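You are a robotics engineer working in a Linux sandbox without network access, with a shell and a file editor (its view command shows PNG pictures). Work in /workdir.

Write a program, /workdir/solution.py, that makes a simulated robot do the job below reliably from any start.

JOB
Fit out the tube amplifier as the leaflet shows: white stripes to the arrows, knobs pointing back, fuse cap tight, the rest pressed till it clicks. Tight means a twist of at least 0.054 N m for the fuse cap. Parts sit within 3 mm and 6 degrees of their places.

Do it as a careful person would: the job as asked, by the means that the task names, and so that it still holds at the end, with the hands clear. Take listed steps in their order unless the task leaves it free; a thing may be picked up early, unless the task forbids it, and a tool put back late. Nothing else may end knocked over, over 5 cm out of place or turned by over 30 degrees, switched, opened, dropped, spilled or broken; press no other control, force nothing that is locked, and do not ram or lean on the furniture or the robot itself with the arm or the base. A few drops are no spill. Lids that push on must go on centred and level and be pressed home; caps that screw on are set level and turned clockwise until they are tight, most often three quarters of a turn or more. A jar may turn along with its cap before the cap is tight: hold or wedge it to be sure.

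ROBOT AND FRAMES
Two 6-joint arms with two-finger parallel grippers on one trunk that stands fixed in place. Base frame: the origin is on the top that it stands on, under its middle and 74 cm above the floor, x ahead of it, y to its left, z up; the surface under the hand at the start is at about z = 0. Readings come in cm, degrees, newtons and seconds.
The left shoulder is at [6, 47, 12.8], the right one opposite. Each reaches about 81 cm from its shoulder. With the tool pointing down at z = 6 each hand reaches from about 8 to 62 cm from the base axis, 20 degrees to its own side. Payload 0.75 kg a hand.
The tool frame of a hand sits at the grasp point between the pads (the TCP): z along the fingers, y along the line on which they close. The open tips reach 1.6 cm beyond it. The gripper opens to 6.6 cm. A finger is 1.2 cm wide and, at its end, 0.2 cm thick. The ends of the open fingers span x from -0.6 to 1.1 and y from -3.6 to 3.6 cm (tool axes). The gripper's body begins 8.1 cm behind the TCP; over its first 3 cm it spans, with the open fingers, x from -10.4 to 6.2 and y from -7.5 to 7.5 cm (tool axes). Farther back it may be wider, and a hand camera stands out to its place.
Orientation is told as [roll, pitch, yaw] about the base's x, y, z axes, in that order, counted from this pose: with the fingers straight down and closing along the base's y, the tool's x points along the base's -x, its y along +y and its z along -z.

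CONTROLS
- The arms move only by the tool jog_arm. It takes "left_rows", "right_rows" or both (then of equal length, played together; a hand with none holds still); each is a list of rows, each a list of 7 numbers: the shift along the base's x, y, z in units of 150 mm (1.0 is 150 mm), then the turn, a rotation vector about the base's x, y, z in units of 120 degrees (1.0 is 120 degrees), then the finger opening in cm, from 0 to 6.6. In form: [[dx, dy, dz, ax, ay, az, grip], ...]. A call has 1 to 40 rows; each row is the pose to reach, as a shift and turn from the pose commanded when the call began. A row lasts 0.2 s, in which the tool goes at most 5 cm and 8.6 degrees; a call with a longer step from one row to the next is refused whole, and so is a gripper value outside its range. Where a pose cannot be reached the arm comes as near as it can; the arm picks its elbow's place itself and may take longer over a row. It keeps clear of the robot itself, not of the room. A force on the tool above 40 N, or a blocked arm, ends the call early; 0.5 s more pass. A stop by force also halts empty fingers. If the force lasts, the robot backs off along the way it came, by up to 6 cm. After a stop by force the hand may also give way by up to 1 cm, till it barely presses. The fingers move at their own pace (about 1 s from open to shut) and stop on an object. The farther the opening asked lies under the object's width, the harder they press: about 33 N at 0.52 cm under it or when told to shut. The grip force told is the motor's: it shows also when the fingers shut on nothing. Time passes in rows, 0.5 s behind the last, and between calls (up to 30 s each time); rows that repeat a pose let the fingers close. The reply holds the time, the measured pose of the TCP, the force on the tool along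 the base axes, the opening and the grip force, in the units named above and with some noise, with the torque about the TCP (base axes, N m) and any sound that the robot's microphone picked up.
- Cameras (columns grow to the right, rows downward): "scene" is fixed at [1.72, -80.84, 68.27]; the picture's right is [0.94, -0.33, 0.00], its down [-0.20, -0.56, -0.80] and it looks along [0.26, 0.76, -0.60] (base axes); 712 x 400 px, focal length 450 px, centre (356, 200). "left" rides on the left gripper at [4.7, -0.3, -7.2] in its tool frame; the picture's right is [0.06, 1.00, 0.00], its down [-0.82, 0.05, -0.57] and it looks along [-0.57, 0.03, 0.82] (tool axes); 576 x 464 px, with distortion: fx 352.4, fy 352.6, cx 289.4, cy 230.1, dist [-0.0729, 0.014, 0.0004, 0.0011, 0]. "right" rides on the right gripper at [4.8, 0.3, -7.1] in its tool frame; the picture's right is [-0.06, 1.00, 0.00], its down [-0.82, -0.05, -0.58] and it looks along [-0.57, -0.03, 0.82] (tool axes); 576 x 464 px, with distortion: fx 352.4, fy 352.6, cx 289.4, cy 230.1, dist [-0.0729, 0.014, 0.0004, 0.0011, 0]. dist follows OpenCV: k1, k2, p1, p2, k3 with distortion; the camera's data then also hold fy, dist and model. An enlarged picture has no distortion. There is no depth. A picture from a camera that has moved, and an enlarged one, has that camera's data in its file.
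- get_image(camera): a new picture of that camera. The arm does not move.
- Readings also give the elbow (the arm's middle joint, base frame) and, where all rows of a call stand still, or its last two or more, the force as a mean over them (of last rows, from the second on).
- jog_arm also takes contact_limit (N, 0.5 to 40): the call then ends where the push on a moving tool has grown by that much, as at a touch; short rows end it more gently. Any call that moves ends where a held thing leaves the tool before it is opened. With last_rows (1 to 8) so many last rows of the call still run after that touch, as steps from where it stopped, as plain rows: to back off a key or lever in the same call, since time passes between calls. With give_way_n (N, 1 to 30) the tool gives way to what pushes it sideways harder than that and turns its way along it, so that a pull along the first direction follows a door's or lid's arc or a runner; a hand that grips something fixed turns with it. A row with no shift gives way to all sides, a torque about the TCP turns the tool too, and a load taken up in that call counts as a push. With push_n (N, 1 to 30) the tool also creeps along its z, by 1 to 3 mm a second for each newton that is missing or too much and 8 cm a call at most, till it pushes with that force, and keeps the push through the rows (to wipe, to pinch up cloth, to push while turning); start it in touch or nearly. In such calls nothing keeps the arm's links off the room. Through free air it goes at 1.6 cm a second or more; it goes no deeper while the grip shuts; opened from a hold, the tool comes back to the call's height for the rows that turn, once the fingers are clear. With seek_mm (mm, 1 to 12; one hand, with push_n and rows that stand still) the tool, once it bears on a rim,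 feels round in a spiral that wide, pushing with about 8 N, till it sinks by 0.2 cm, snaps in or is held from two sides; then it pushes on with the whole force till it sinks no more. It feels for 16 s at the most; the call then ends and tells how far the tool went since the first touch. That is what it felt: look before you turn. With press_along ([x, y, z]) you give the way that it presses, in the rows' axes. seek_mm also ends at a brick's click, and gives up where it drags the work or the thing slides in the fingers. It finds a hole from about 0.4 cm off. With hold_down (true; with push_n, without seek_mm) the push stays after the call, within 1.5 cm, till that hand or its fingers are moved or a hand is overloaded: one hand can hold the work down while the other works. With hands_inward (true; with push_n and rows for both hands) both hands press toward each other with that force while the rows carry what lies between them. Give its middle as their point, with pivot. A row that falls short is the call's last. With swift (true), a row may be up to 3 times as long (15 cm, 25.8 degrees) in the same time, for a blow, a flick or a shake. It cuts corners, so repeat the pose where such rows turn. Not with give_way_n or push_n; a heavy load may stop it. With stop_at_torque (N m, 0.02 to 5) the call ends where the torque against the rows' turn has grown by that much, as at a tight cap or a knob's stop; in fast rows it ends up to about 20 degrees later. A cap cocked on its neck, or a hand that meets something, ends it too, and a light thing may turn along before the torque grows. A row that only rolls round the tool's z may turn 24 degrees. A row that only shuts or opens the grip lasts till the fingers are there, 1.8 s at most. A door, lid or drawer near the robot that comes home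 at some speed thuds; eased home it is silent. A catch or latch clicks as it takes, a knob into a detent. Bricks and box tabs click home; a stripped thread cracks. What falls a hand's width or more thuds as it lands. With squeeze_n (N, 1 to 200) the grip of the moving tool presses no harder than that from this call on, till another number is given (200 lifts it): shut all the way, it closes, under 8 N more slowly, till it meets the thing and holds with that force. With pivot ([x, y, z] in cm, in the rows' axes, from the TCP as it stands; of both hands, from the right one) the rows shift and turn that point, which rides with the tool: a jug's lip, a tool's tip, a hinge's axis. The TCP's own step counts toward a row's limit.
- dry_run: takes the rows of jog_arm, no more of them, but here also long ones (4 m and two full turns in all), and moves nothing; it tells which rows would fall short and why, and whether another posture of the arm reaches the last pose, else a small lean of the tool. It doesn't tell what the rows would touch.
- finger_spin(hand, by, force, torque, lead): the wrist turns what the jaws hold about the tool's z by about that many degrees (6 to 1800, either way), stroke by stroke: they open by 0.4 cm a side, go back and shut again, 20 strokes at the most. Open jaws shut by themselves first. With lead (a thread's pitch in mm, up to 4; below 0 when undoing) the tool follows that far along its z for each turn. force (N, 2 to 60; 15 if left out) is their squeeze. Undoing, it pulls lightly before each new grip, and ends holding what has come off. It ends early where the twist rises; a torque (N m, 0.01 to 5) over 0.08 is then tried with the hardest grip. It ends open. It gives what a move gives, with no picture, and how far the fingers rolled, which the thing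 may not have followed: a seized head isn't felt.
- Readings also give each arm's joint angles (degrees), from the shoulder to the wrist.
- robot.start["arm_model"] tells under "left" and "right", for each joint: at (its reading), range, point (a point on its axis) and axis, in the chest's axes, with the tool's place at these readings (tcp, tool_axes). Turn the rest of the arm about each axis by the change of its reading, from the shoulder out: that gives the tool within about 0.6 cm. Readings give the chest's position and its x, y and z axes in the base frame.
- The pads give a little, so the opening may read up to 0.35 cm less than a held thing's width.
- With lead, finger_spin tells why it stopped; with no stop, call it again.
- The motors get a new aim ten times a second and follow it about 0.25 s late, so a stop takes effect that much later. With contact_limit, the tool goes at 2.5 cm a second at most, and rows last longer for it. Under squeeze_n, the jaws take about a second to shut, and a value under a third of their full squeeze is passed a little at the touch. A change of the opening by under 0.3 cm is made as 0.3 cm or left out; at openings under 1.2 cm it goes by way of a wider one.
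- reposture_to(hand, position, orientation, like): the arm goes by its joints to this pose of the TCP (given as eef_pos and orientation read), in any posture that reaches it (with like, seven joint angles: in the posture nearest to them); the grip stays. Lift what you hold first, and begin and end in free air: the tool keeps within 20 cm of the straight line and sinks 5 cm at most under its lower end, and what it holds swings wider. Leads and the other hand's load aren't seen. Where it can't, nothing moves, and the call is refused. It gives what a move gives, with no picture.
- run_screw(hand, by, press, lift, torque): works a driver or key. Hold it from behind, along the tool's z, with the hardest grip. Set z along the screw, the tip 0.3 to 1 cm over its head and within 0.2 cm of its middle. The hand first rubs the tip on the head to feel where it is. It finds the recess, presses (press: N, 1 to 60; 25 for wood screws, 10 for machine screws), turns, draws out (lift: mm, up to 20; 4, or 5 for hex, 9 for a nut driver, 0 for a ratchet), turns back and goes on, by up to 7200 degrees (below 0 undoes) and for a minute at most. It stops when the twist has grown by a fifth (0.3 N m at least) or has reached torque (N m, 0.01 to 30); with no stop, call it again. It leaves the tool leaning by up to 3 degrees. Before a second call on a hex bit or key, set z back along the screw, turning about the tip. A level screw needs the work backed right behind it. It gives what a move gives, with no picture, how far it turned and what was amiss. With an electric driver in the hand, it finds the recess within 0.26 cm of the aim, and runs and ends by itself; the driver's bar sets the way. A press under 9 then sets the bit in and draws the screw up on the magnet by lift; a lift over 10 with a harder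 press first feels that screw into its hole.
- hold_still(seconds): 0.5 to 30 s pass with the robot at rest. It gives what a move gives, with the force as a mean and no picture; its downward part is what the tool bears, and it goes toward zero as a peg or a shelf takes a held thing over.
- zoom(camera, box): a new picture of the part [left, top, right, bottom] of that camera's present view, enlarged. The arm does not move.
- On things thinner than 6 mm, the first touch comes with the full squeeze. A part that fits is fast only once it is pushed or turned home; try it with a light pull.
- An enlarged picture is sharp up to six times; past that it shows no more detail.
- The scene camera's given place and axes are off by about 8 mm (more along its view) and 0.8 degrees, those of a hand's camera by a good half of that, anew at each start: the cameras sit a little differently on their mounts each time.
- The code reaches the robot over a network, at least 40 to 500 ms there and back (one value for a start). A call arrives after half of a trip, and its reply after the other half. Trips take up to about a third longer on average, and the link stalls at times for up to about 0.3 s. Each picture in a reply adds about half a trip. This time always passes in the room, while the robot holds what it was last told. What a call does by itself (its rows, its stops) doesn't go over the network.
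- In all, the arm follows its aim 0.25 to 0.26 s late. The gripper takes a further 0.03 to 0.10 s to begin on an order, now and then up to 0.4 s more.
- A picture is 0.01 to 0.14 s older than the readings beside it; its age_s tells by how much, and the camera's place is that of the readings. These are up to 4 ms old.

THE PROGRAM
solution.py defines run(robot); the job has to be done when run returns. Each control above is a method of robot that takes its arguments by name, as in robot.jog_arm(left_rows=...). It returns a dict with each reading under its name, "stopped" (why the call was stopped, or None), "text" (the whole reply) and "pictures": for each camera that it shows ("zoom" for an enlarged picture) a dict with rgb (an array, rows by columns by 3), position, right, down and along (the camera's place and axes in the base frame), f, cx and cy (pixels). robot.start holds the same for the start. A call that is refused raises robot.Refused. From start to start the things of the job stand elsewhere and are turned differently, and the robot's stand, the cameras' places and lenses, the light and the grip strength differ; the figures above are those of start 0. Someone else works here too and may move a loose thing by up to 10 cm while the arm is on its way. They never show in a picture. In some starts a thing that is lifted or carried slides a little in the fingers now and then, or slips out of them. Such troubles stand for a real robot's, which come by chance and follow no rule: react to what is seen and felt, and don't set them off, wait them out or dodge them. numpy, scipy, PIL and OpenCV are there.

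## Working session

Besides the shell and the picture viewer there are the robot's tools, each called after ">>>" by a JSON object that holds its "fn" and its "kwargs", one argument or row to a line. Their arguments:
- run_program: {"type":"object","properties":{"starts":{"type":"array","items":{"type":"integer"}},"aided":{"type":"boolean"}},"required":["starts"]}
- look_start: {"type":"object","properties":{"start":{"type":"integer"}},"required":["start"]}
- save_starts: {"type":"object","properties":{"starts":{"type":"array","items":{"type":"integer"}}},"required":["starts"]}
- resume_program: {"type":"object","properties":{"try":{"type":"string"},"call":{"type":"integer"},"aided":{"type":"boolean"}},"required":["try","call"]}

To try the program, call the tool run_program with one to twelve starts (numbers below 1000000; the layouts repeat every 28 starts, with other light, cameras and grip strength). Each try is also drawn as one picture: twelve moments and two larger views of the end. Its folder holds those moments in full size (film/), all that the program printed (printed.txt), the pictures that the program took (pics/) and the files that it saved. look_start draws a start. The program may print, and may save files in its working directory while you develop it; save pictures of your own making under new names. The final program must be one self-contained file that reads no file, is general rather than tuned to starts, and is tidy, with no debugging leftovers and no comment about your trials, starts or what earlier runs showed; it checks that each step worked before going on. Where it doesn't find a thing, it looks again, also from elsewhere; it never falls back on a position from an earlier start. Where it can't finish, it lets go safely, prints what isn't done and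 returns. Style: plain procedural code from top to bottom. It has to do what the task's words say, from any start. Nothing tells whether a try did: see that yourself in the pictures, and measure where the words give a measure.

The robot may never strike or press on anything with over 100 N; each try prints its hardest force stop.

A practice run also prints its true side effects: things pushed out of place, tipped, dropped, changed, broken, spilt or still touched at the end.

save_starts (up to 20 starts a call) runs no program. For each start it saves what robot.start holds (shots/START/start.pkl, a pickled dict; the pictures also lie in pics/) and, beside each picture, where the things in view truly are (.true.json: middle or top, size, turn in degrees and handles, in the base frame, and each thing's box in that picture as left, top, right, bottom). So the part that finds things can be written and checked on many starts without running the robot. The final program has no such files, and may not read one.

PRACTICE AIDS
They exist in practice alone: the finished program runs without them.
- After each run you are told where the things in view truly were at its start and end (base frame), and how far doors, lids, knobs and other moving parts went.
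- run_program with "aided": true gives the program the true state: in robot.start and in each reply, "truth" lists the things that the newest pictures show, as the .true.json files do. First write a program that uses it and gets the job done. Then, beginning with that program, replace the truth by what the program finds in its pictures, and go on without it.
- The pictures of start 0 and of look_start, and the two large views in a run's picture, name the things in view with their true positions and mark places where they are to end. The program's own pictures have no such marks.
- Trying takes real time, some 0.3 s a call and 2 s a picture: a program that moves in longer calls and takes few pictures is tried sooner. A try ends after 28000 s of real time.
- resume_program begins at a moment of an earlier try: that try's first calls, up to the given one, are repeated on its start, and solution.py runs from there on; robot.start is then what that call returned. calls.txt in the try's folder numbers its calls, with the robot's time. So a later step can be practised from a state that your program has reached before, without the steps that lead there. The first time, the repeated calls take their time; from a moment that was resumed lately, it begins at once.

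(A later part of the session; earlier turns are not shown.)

```bash
cd /workdir && cat src/05_chassis.py src/06_parts.py src/07_finding.py
```

```text
# ---------------------------------------------------------------- the chassis
# Its frame lies on the table under its middle, x along it and y towards the back, where the transformers are.

DECK = 5.2
SOCKET_TOP = DECK + 1.35
OCTAL_SOCKETS = [(10, 7), (12.8, 0), (-0.4, 0), (6, 0)]
PREAMP_SOCKETS = [(-12.8, 0), (-6.8, 0)]
SHAFTS = [(-11.5, -6.4), (-4, -6.4)]
FUSE_HOLDER, PILOT_POST = (11.2, -6.6), (4, -6.6)
LABELS = [('PREAMP', -12.85, -2.1, 0.73), ('PREAMP', -6.825, -2.1, 0.73), ('POWER', -0.42, -2.79, 0.83),
          ('POWER', 5.97, -2.79, 0.83), ('RECTIFIER', 12.75, -2.79, 0.75), ('FILTER', 9.98, 4.225, 0.825),
          ('VOLUME', -11.54, -8.99, 0.833), ('TONE', -4.025, -8.99, 0.833), ('PILOT', 3.985, -8.99, 0.833),
          ('FUSE', 11.19, -8.99, 0.833)]
LETTER_WIDTH = dict(A=72, C=72, E=66, F=61, I=27, L=61, M=83, N=72, O=77, P=66, R=72, S=66, T=61, U=72, V=66, W=94)
PLAN_SCALE = 20  # pixels per cm in the drawing of the deck


def lettering(word):
    """A word in bold capitals, 100 pixels to the em."""
    letters = []
    for letter in word:
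        image = cv2.putText(np.zeros((130, 130), np.uint8), letter, (15, 100), cv2.FONT_HERSHEY_SIMPLEX, 3, 255, 15)
        x, y, w, h = cv2.boundingRect(image)
        side = 1 if letter in 'ATVW' else 7 if letter == 'I' else 5
        letters.append(np.pad(cv2.resize(image[y:y + h, x:x + w], (LETTER_WIDTH[letter] - 2 * side, 69)),
                              ((0, 0), (side, side))))
    return cv2.GaussianBlur(np.hstack(letters), (0, 0), 3)


def draw_deck():
    """The light marks on the deck from above; columns run along x and rows against y."""
    size = (32 * PLAN_SCALE + 1, 20 * PLAN_SCALE + 1)
    plan = np.zeros(size[::-1], np.uint8)

    def pixel(points):
        return np.array(points) * [PLAN_SCALE, -PLAN_SCALE] + [16 * PLAN_SCALE, 10 * PLAN_SCALE]

    def fill(points, shade=255):
        cv2.fillConvexPoly(plan, (pixel(points) * 16).round().astype(np.int32), shade, cv2.LINE_AA, 4)

    def disc(centre, radius, shade):
        angles = np.arange(0, 360, 10) * DEG
        fill(np.add(centre, (radius - 0.03) * np.c_[np.cos(angles), np.sin(angles)]), shade)

    for word, x, y, em in LABELS:
        text, scale = lettering(word), em * PLAN_SCALE / 100
        place = np.c_[scale * np.eye(2), pixel((x, y)) - scale * (np.array(text.shape[::-1]) - 1) / 2]
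        np.maximum(plan, cv2.warpAffine(text, place, size), out=plan)
    for (x, y), angle in itertools.product(SHAFTS, range(-120, 121, 30)):
        half, near, far = (0.04, 1.87, 2.2) if angle else (0.09, 1.84, 2.59)
        tick = [(-half, near, 0), (half, near, 0), (half, far, 0), (-half, far, 0)]
        fill(apply(shift(x - 0.015, y, 0) @ turn(Z, angle * DEG), tick)[:, :2])
    for x, y in OCTAL_SOCKETS:
        fill([(x - 0.33, y - 2.36), (x + 0.33, y - 2.36), (x, y - 1.79)])
        disc((x, y), 1.64, 230)
        disc((x, y), 0.48, 0)
        for angle in (22.5 + 45 * np.arange(8)) * DEG:
            disc((x + 0.8725 * np.cos(angle), y + 0.8725 * np.sin(angle)), 0.137, 0)
    for centre in PREAMP_SOCKETS:
        disc(centre, 1.23, 130)
        disc(centre, 0.7, 0)
    return cv2.GaussianBlur(plan.astype(np.float32), (0, 0), 0.9)


def deck_marks(plan):
    """Pieces of the drawing that can be found again in pictures: their places and their patterns."""
    spots = [(x, y, DECK, 0.4 * em * len(word) if len(word) < 9 else 2.2, 0.4) for word, x, y, em in LABELS]
    spots += [(x, y, SOCKET_TOP, 1.15, 1.15) for x, y in OCTAL_SOCKETS]
    for x, y in SHAFTS:
        spots += [(x, y + 2.1, DECK, 1.35, 0.65), (x - 1.95, y, DECK, 0.45, 1.35), (x + 1.95, y, DECK, 0.45, 1.35)]
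    marks = []
    for x, y, z, half_x, half_y in spots:
        size = (2 * int(half_x * PLAN_SCALE) + 1, 2 * int(half_y * PLAN_SCALE) + 1)
        marks.append((np.array([x, y, z]), cv2.getRectSubPix(plan, size, ((16 + x) * PLAN_SCALE, (10 - y) * PLAN_SCALE))))
    return marks


def from_above(picture, image, plane, half_size, scale, pose=None):
    """The image as seen square on to a plane, and which of its pixels are in the picture."""
    columns, rows = np.meshgrid(np.arange(-half_size[0], half_size[0] + 1), np.arange(half_size[1], -half_size[1] - 1, -1))
    pixels = project(picture, apply(plane, np.stack([columns, rows, 0 * rows], -1) / scale), pose)
    return sample(image, pixels), inside(picture, pixels)


def peak(scores):
    """Highest score and its position (column, row), to a fraction of a pixel; None on the border."""
    row, column = np.unravel_index(scores.argmax(), scores.shape)
    if not (0 < row < scores.shape[0] - 1 and 0 < column < scores.shape[1] - 1):
        return scores.max(), None
    sides = np.array([scores[row, column - 1:column + 2], scores[row - 1:row + 2, column]])
    bend = np.minimum(sides[:, 0] - 2 * sides[:, 1] + sides[:, 2], -1e-9)
    return scores.max(), np.array([column, row]) + 0.5 * (sides[:, 0] - sides[:, 2]) / bend


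def match_marks(picture, camera, search):
    """Marks of the deck and the pixels at which they are seen, for a camera pose in the chassis frame."""
    grey = picture['rgb'].astype(np.float32).mean(2)
    reach = int(search * PLAN_SCALE)
    places, pixels = [], []
    for place, pattern in world['marks']:
        half = np.array(pattern.shape[::-1]) // 2 + reach
        if not inside(picture, project(picture, place, camera), -search * picture['f'] / 25):
            continue
        patch, seen = from_above(picture, grey, shift(*place), half, PLAN_SCALE, camera)
        scores = cv2.matchTemplate(patch, pattern, cv2.TM_CCOEFF_NORMED)
        scores[cv2.matchTemplate(1 - seen.astype(np.float32), np.ones_like(pattern), cv2.TM_CCORR) > 0.5] = 0
        score, at = peak(scores)
        if score > 0.62 and at is not None:
            places.append(place)
            pixels.append(project(picture, place + np.r_[(at - reach) * [1, -1], 0] / PLAN_SCALE, camera))
    return np.reshape(places, (-1, 3)), np.reshape(pixels, (-1, 2))


def fit_camera(picture, camera, places, pixels, doubt, noise):
    """The camera pose that explains the marks' pixels best, within a doubt (angle, distance) of the given one."""
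    scale = np.repeat(doubt, 3)
    step = solve(lambda s: (project(picture, places, camera @ nudge(s * scale)) - pixels).ravel() / noise, 6)[0]
    return camera @ nudge(step * scale)


def read_marks(picture, camera, searches=(2.5, 0.8, 0.3)):
    """Close in on the deck's marks from a rough camera pose: gives the pose, the marks and their pixels."""
    for search in searches:
        places, pixels = match_marks(picture, camera, search)
        if len(places) < 4:
            return None
        misses = pixels - project(picture, places, camera)
        agree = length(misses[:, None] - misses) < 0.04 * picture['f']
        agree = agree[agree.sum(1).argmax()]
        noise = (0.4 + search) * picture['f'] / 350
        camera = fit_camera(picture, camera, places[agree], pixels[agree], (3 * DEG, 2), noise)
    good = length(pixels - project(picture, places, camera)) < 1.2 * picture['f'] / 350
    return (camera, places[good], pixels[good]) if good.sum() >= 4 else None


def socket_discs(picture):
    """Places at which the picture shows something like the light disc of an octal socket."""
    scale, half, pose = 8, np.array([240, 240]), picture['pose']
    middle = pose[:3, 3] + pose[:3, Z] * (SOCKET_TOP - pose[Z, 3]) / min(pose[Z, Z], -0.3)
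    plane = shift(middle[X], middle[Y], SOCKET_TOP)
    view, seen = from_above(picture, picture['rgb'].astype(np.float32).mean(2), plane, half, scale)
    light = np.log(cv2.GaussianBlur(view, (0, 0), 1) + 10)
    angles = np.arange(0, 360, 30) * DEG
    rims = [[np.roll(light, (radius * scale * way).round().astype(int), (0, 1)) for radius in (1.25, 2.1)]
            for way in np.c_[np.cos(angles), np.sin(angles)]]
    scores = cv2.GaussianBlur(np.sort([inner - outer for inner, outer in rims], 0)[1] * seen, (0, 0), 1.5)
    rows, columns = np.nonzero((scores > 0.12) & (scores == cv2.dilate(scores, np.ones((21, 21)))))
    best = np.argsort(-scores[rows, columns])[:6]
    return middle[:2] + (np.c_[columns, rows][best] - half) * [1, -1] / scale


def guess_chassis(picture):
    """Chassis poses that put two or more sockets on discs in the picture, the likeliest first."""
    discs, sockets = socket_discs(picture), np.array(OCTAL_SOCKETS)
    guesses = []
    for (a, b), (c, d) in itertools.product(itertools.combinations(sockets, 2), itertools.permutations(discs, 2)):
        if abs(length(d - c) / length(b - a) - 1) < 0.12:
            pose = shift(*(c + d) / 2, 0) @ turn(Z, heading(d - c) - heading(b - a)) @ shift(*-(a + b) / 2, 0)
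            misses = length(apply(pose, np.c_[sockets, np.zeros(4)])[:, None, :2] - discs).min(1)
            guesses.append((np.minimum(misses, 1.5).sum(), pose))
    return [pose for _, pose in sorted(guesses, key=lambda guess: guess[0])]


def find_chassis(pictures):
    """The chassis' pose from whichever of the pictures shows most of its marks, or None."""
    best, most = None, 7
    for picture in pictures:
        for guess in guess_chassis(picture)[:4]:
            found = read_marks(picture, inverse(guess) @ picture['pose'])
            if found is not None and len(found[1]) > most:
                best, most = level(picture['pose'] @ inverse(found[0]) @ shift(0, 0, DECK)), len(found[1])
    return best


def level(pose):
    """The nearest pose that stands flat on the table."""
    return shift(pose[X, 3], pose[Y, 3], 0) @ turn(Z, heading(pose[:3, X]))


def calibrate(sightings):
    """Fit joint offsets, camera mounts, arm bases and the chassis' place to the marks seen; gives the misfit."""
    doubts = [np.array([1, 1, 1, 3, 3, 3]) * DEG, np.array([0.6 * DEG] * 3 + [0.35, 0.35, 0.8]),
              np.array([0.15 * DEG] * 3 + [0.1] * 3)]
    common_doubt, chassis_doubt = np.array([0.5 * DEG] * 2 + [0.5]), np.array([3 * DEG, 3, 3])
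    chassis = world['chassis']

    def adopt(values):
        roll, pitch, height = values[36:39] * common_doubt
        for hand, own in zip(HANDS, values[:36].reshape(2, 3, 6) * doubts):
            arm, shoulder = world[hand], shift(*SHOULDER[hand])
            arm['offset'], arm['mount'] = own[0], arm['told_mount'] @ nudge(own[1])
            arm['base'] = nudge([roll, pitch, 0, 0, 0, height]) @ shoulder @ nudge(own[2]) @ inverse(shoulder)
        yaw, x, y = values[39:] * chassis_doubt
        world['chassis'] = chassis @ shift(x, y, 0) @ turn(Z, yaw)

    def residuals(values):
        adopt(values)
        misses = []
        for hand in HANDS:
            own = [sighting for sighting in sightings if sighting[0]['hand'] == hand]
            cameras = inverse(world['chassis']) @ camera_pose(hand, np.reshape([p['q'] for p, _, _ in own], (-1, 6)))
            misses += [(project(picture, places, camera) - pixels).ravel() * 350 / picture['f'] / 0.4
                       for (picture, places, pixels), camera in zip(own, cameras)]
        return np.concatenate(misses)

    values = solve(residuals, 42, rounds=3, outlier=1e3)[0]
    values = solve(residuals, 42, rounds=4, start=values)[0]
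    return 0.4 * np.percentile(np.abs(residuals(values)), 90)


def chassis_solids(chassis):
    solids = [box(chassis @ shift(0, 0, DECK / 2), (16, 10, DECK / 2)),
              box(chassis @ shift(-11.1, 7, 5.3), (3.7, 2.7, 5.3)), box(chassis @ shift(-0.7, 6.9, 6), (4.8, 2.9, 6))]
    posts = [(spot, 1.65, SOCKET_TOP) for spot in OCTAL_SOCKETS] + [(spot, 1.25, DECK + 0.8) for spot in PREAMP_SOCKETS]
    posts += [(spot, 0.35, DECK + 1.55) for spot in SHAFTS] + [(FUSE_HOLDER, 0.7, DECK + 2.05), (PILOT_POST, 0.6, DECK + 1)]
    return solids + [cylinder(chassis @ shift(x, y, 0), radius, DECK, top) for (x, y), radius, top in posts]


# ---------------------------------------------------------------- the parts
# A part's frame lies in its seat, z up along its axis and x towards its white mark. Its outline runs
# from the bottom to the top as (height, radius, material of the stretch that begins there).

OCTAL_PLUG = [(-1.3, 0, None), (-1.3, 0.4, None), (-1.15, 0.98, None)]
OUTLINES = {
    'capacitor': OCTAL_PLUG + [(0, 0.98, 'black'), (0, 1.6, 'black'), (1.16, 1.6, 'blue'), (1.18, 1.73, 'blue'),
                               (6.75, 1.73, 'blue'), (7, 1.4, None), (7, 0, None)],
    'rectifier': OCTAL_PLUG + [(0, 0.98, 'brown'), (0, 1.64, 'brown'), (2.2, 1.64, 'glass'), (2.22, 1.5, 'glass'),
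                               (5.2, 2.17, 'glass'), (6.2, 2.17, 'glass'), (8.2, 1.57, 'glass'), (9.4, 1.53, 'glass'),
                               (10.15, 1.05, 'glass'), (10.6, 0, None)],
    'power': OCTAL_PLUG + [(0, 0.98, 'black'), (0, 1.64, 'black'), (1.95, 1.64, 'glass'), (1.97, 1.53, 'glass'),
                           (7.1, 1.55, 'glass'), (7.85, 1.05, 'glass'), (8.3, 0, None)],
    'preamp': [(-0.7, 0, None), (-0.7, 0.6, None), (0, 0.6, 'glass'), (0, 0.9, 'glass'), (0.2, 1.04, 'glass'),
               (3.9, 1.04, 'glass'), (4.25, 0.75, 'glass'), (4.6, 0.15, None), (4.9, 0.12, None), (4.9, 0, None)],
    'shield': [(0, 0, None), (0, 1.4, 'silver'), (6, 1.4, None), (6, 0, None)],
    'fuse': [(0, 0, 'silver'), (0, 0.3, 'silver'), (0.65, 0.31, 'glass'), (2.55, 0.31, 'silver'), (3.2, 0.3, 'silver'),
             (3.2, 0, None)],
    'cap': [(0, 0, 'black'), (0, 1.13, 'black'), (2.4, 1.13, 'black'), (2.58, 1.03, 'black'), (2.7, 0, None)],
    'jewel': [(0, 0, None), (0, 0.95, None), (1.1, 0.95, None), (1.1, 0.8, 'red'), (1.55, 0.67, 'red'), (1.83, 0.35, 'red'),
              (1.83, 0, None)],
    'knob': [(0, 0, 'maroon'), (0, 1.59, 'maroon'), (0.2, 1.59, 'maroon'), (0.55, 1.25, 'maroon'), (1.85, 1.12, 'maroon'),
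             (2, 1, 'maroon'), (2, 0, None)],
}
MARKS = {  # the white mark's middle line from (height, radius) to (height, radius), and its width
    'capacitor': ((0.25, 1.64), (0.95, 1.64), 0.4), 'rectifier': ((0.3, 1.68), (1.9, 1.68), 0.4),
    'power': ((0.3, 1.68), (1.7, 1.68), 0.4), 'knob': ((2.03, 0.45), (2.03, 1.15), 0.24),
}
JOBS = [('capacitor', OCTAL_SOCKETS[0], SOCKET_TOP), ('rectifier', OCTAL_SOCKETS[1], SOCKET_TOP),
        ('power', OCTAL_SOCKETS[2], SOCKET_TOP), ('power', OCTAL_SOCKETS[3], SOCKET_TOP),
        ('preamp', PREAMP_SOCKETS[0], DECK + 0.78), ('preamp', PREAMP_SOCKETS[1], DECK + 0.78),
        ('shield', PREAMP_SOCKETS[0], DECK + 0.1), ('shield', PREAMP_SOCKETS[1], DECK + 0.1),
        ('fuse', FUSE_HOLDER, DECK - 0.5), ('cap', FUSE_HOLDER, DECK + 0.9), ('jewel', PILOT_POST, DECK + 0.2),
        ('knob', SHAFTS[0], DECK + 0.3), ('knob', SHAFTS[1], DECK + 0.3)]
BLOCK_HALF, BLOCK_TOP = (9.5, 7.2), 2.0
LEAFLET_LEAN = 36 * DEG


def outline(kind):
    """Heights and radii of the corners of a part's outline."""
    return np.array([corner[:2] for corner in OUTLINES[kind]], float).T


def radius_at(kind, height):
    heights, radii = outline(kind)
    return np.interp(height, heights + 1e-6 * np.arange(len(heights)), radii)


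def middle_of(kind):
    return np.array([0, 0, outline(kind)[0][[0, -1]].mean()])


def size_of(kind):
    """Radius of the ball about the part's middle that holds it."""
    heights, radii = outline(kind)
    return np.hypot(heights - middle_of(kind)[Z], radii).max()


def part_solids(kind, pose):
    heights, radii = outline(kind)
    return [cylinder(pose, radii.max(), heights[0], heights[-1])]


def part_balls(kind):
    heights, radii = outline(kind)
    along = np.arange(heights[0] + 0.3, heights[-1], 0.5)
    radius = np.minimum(radius_at(kind, along), np.minimum(along - heights[0], heights[-1] - along) + 0.1)
    return np.c_[0 * along, 0 * along, along, radius]


def rest_poses(kind):
    """The ways in which a part can rest on a level top, its middle over the origin; upright comes first."""
    heights, radii = outline(kind)
    corners = np.c_[np.r_[radii, -radii], np.r_[heights, heights] - middle_of(kind)[Z]]
    tilts = np.arange(0, 181) * DEG
    rise = (corners @ [np.sin(tilts), -np.cos(tilts)]).max(0)
    padded = np.r_[rise[1], rise, rise[-2]]
    stable = (rise <= padded[:-2]) & (rise <= padded[2:])
    return shift(0, 0, rise[stable]) @ turn(Y, tilts[stable]) @ shift(*-middle_of(kind))


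def surface_of(kind):
    """Patches of a part's surface: their places, normals, areas and materials."""
    step = 0.2 + 0.1 * size_of(kind)
    patches = []
    for (low, inner, material), (high, outer, _) in zip(OUTLINES[kind], OUTLINES[kind][1:]):
        span = np.hypot(high - low, outer - inner)
        rings = int(round(span / step)) or int(span > 0.3)
        for share in (np.arange(rings) + 0.5) / max(rings, 1):
            height, radius = low + share * (high - low), inner + share * (outer - inner)
            count = int(2 * np.pi * radius / step) + 3
            for angle in (np.arange(count) + len(patches) % 3 / 3) * 2 * np.pi / count:
                out = np.array([np.cos(angle), np.sin(angle)])
                patches.append((np.r_[radius * out, height], np.r_[(high - low) * out, inner - outer] / span,
                                2 * np.pi * radius * span / rings / count, material))
    return patches


def pose_of(part):
    return part['pose'] if part['holder'] is None else tool_pose(part['holder']) @ part['in_tool']


def seat_of(job):
    """Where a part is to end: stripes to the front, pointers to the back."""
    kind, (x, y), height = job
    return world['chassis'] @ shift(x, y, height) @ turn(Z, (90 if kind == 'knob' else -90) * DEG)


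def turned_over(kind, pose):
    return pose @ shift(*middle_of(kind)) @ turn(X, np.pi) @ shift(*-middle_of(kind))


# ---------------------------------------------------------------- finding things by their colours
# A colour is told as log(red / green), log(green / blue) and log(brightness), each less that of the wood.

MATERIALS = {
    'ground': ((0, -0.015, -0.1), (0.045, 0.045, 0.3)),
    'block': ((0, -0.15, -0.43), (0.05, 0.05, 0.22)),
    'paper': ((-0.18, -0.22, -0.1), (0.07, 0.08, 0.5)),
    'blue': ((-0.42, -0.62, -0.28), (0.1, 0.12, 0.3)),
    'black': ((-0.12, -0.2, -0.7), (0.065, 0.075, 0.2)),
    'brown': ((0.19, -0.1, -0.32), (0.07, 0.07, 0.25)),
    'glass': ((-0.16, -0.22, -0.2), (0.055, 0.065, 0.2)),
    'silver': ((-0.2, -0.31, 0.28), (0.08, 0.11, 0.25)),
    'maroon': ((0.04, -0.2, -0.58), (0.06, 0.06, 0.25)),
    'red': ((0.75, -0.2, -0.45), (0.2, 0.1, 0.3)),
}
LAYER = {material: layer for layer, material in enumerate(MATERIALS)}


def colours(picture, blur=0.8):
    red, green, blue = cv2.split(np.log(cv2.GaussianBlur(picture['rgb'].astype(np.float32), (0, 0), blur) + 4))
    brightness = (red + green + blue) / 3
    return cv2.merge([red - green, green - blue - 0.13 * brightness, brightness])


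def learn_wood(hand, pictures):
    """Note the table's colour as this hand's camera shows it."""
    spots = np.c_[(*grid(np.arange(12, 45, 1.5), np.arange(-45, 45, 1.5), [0]),)]
    seen = []
    for picture in pictures:
        if picture['hand'] == hand:
            pixels = project(picture, spots)
            seen.append(sample(colours(picture), pixels[inside(picture, pixels)]))
    seen = np.vstack(seen)
    world[hand]['wood'] = np.median(seen[seen[:, 1] > np.percentile(seen[:, 1], 75)], 0)


def against_wood(picture):
    """The picture's colours less that of the wood in it."""
    image, wood = colours(picture), world[picture['hand']]['wood']
    some = image[::4, ::4].reshape(-1, 3)
    for reach in (0.15, 0.08):
        alike = length(some[:, :2] - wood[:2]) < reach
        wood = np.median(some[alike], 0) if alike.mean() > 0.02 else np.r_[wood[:2], np.median(some[:, 2])]
    return image - wood.astype(np.float32)


def solid_mask(picture, solid, grow=0.2):
    """Pixels covered by a box or a cylinder."""
    if solid['round']:
        angle, z = grid(np.arange(0, 360, 30) * DEG, np.linspace(-1, 1, 5))
        corners = np.c_[np.cos(angle), np.sin(angle), z]
    else:
        corners = np.c_[(*grid(*[np.linspace(-1, 1, 5)] * 3),)]
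    return outline_mask(picture, np.c_[apply(solid['pose'], corners * solid['half']), np.full(len(corners), grow)])


def weigh_colours(picture, hidden_by):
    """For each pixel and material, from -100 to 100, how much it looks like it; 0 where the view is blocked."""
    image = against_wood(picture)
    likeness = [np.exp(-0.5 * np.square((image - np.float32(mean)) / np.float32(spread)).sum(-1))
                for mean, spread in MATERIALS.values()]
    if 'block' in world:
        on_block = solid_mask(picture, block_solid(world['block']))
        likeness[0] = np.where(on_block, np.maximum(likeness[0], likeness[LAYER['block']]), likeness[0])
    rivals = [0.01] + [2 * likeness[0] + 0.02] * (len(likeness) - 1)
    evidence = np.stack([200 * own / (own + rival) - 100 for own, rival in zip(likeness, rivals)], -1).astype(np.int8)
    hidden = robot_mask(picture).copy()
    for solid in hidden_by:
        hidden |= solid_mask(picture, solid)
    hidden[[0, -1]] = hidden[:, [0, -1]] = True
    evidence[hidden] = 0
    return dict(picture, evidence=evidence, open=~hidden, solids=list(hidden_by))


def pattern(patches, halo):
    """Patches as arrays, with a halo of bare ground at the given distance round the outline."""
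    places, normals, areas, materials = (np.array(column) for column in zip(*patches))
    known = np.array([material is not None for material in materials])
    around = np.arange(len(places) if halo else 0)
    layers = np.array([LAYER[material] for material in materials[known]] + [LAYER['ground']] * len(around))
    return {'places': np.float32(np.vstack([places[known], (places + halo * normals)[around]])),
            'normals': np.float32(np.vstack([normals[known], normals[around]])),
            'areas': np.float32(np.r_[areas[known], areas[around]]),
            'layers': layers, 'halo': np.arange(len(layers)) >= known.sum()}


def agreement(model, poses, views):
    """For each pose, from -1 to 1, how well the views bear out a pattern; it tends to 0 where little is seen."""
    total, seen, best_seen = np.zeros((3, len(poses), 2))
    sides = np.float32(np.c_[model['layers'] > 0, model['layers'] == 0])
    for view in views:
        near = np.flatnonzero(inside(view, project(view, poses[:, :3, 3]), -model.get('reach', 30)))
        for some in np.array_split(near, len(near) // 1000 + 1):
            local = np.float32(inverse(view['pose']) @ poses[some])
            places = apply(local, model['places']).astype(np.float32)
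            facing = -(unit(places) * (model['normals'] @ np.swapaxes(local[:, :3, :3], 1, 2))).sum(-1)
            weight = model['areas'] * np.where(model['halo'], np.maximum(1 - 3 * np.abs(facing), 0), np.maximum(facing, 0))
            whole = weight @ sides + 1e-9
            pixels = np.clip(project(view, places, np.eye(4, dtype=np.float32)) + 0.5, 0, np.array(view['open'].shape[::-1]) - 1)
            columns, rows = np.moveaxis(pixels.astype(int), -1, 0)
            total[some] += (weight * view['evidence'][rows, columns, model['layers']]) @ sides / whole / 100
            share = (weight * view['open'][rows, columns]) @ sides / whole
            seen[some] += share
            best_seen[some] = np.maximum(best_seen[some], share)
    return np.sort(total / (seen + 0.15) * np.minimum(best_seen / model.get('least_seen', (0.9, 0.6)), 1), 1) @ [0.7, 0.3]


def best_pose(model, poses, views, middle=(0, 0, 0), step=0.5):
    """The best of the poses after sliding and turning it on its top for a better fit, and its agreement."""
    if len(poses) == 0:
        return None, -1
    poses = poses[np.argsort(-agreement(model, poses, views))[:6]]
    for spread in step * 0.65 ** np.arange(6):
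        poses = poses[np.arange(120) % len(poses)]
        x, y, spin = RANDOM.normal(0, spread, (3, len(poses))) * (np.arange(len(poses)) >= 6)
        centre = apply(poses, middle).T
        poses = shift(centre[X] + x, centre[Y] + y, 0) @ turn(Z, spin * 0.2 / step * 0.5) @ shift(-centre[X], -centre[Y], 0) @ poses
        scores = agreement(model, poses, views)
        poses = poses[np.argsort(-scores)[:6]]
    return poses[0], scores.max()


def placed(spots, headings):
    """Poses at each of the spots, turned to each of the headings."""
    return (shift(*spots.T)[:, None] @ turn(Z, headings)).reshape(-1, 4, 4)


def block_solid(pose):
    return box(pose @ shift(0, 0, BLOCK_TOP / 2), (*BLOCK_HALF, BLOCK_TOP / 2))


def find_block(views):
    up = (0, 0, 1)
    patches = [((x, y, BLOCK_TOP), up, 1, 'block') if abs(x) < BLOCK_HALF[X] and abs(y) < BLOCK_HALF[Y] else ((x, y, 0), up, 1, 'ground')
               for x, y in zip(*grid(np.r_[-10.4, np.linspace(-9.1, 9.1, 9), 10.4], np.r_[-8.1, np.linspace(-6.8, 6.8, 7), 8.1]))]
    model = dict(pattern(patches, 0), reach=100)
    spots = np.c_[(*grid(np.arange(8, 58, 2), np.arange(-50, 51, 2), [0]),)]
    spots = spots[standing_out(spots + (0, 0, BLOCK_TOP), views, ['block']) > 0]
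    return best_pose(model, placed(spots, np.arange(0, 180, 12) * DEG), views, step=1.0)


def find_leaflet(views):
    """The pose of the leaflet's lower edge, and its agreement."""
    up, sheet = (0, 0, 1), turn(Y, LEAFLET_LEAN)
    patches = [(apply(sheet, (0, y, z)), -sheet[:3, X], 1, 'paper') for y, z in zip(*grid(np.linspace(-20, 20, 15), (0.6, 2, 5)))]
    patches += [((x, y, 0), up, 1, 'ground') for x, y in zip(*grid((-0.7, -2), np.linspace(-20, 20, 15)))]
    patches += [((x, y, 0), up, 1, 'ground') for x, y in zip(*grid((0, 0.5), (-26, -24, -22, 22, 24, 26)))]
    spots = np.c_[(*grid(np.arange(34, 68), np.arange(-27, 28, 3), [0]),)]
    return best_pose(dict(pattern(patches, 0), reach=200, least_seen=0.3), placed(spots, np.arange(-15, 16, 3) * DEG), views, step=1.0)


def standing_out(spots, views, materials):
    """For each spot, from -1 to 1, how much the views show one of the materials there."""
    total, seen = np.zeros(len(spots)), np.zeros(len(spots))
    for view in views:
        columns, rows = np.clip(project(view, spots) + 0.5, 0, np.array(view['open'].shape[::-1]) - 1).astype(int).T
        total += view['evidence'][rows, columns][:, [LAYER[material] for material in materials]].max(1) / 100
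        seen += view['open'][rows, columns]
    return total / (seen + 0.25)


def find_resting(kind, views, spots):
    """The likeliest pose of a part that rests over one of the spots, and its agreement."""
    model, found = pattern(surface_of(kind), 0.55), []
    materials = {corner[2] for corner in OUTLINES[kind]} - {None}
    spots = spots[gap_at(spots + (0, 0, 0.5), views[0]['solids']) > 0.3]
    on_block = distance_to(block_solid(world['block']), spots + (0, 0, 1)) < 0
    tops = spots + np.outer(on_block, (0, 0, BLOCK_TOP))
    for rest, tops in [(rest, tops) for rest in rest_poses(kind)] + [(np.eye(4), tops[on_block])]:
        tops = tops[standing_out(tops + apply(rest, middle_of(kind)), views, materials) > 0.05]
        lying = abs(rest[Z, Z]) < 0.99
        found.append(best_pose(model, placed(tops, np.arange(0, 360, 15 if lying else 360) * DEG) @ rest, views, middle_of(kind)))
    usual = np.array([pose is not None and (pose[Z, Z] > 0.99) == (size_of(kind) < 2.5) for pose, _ in found])
    return found[np.argmax([score for _, score in found] + 0.1 * usual)]
```

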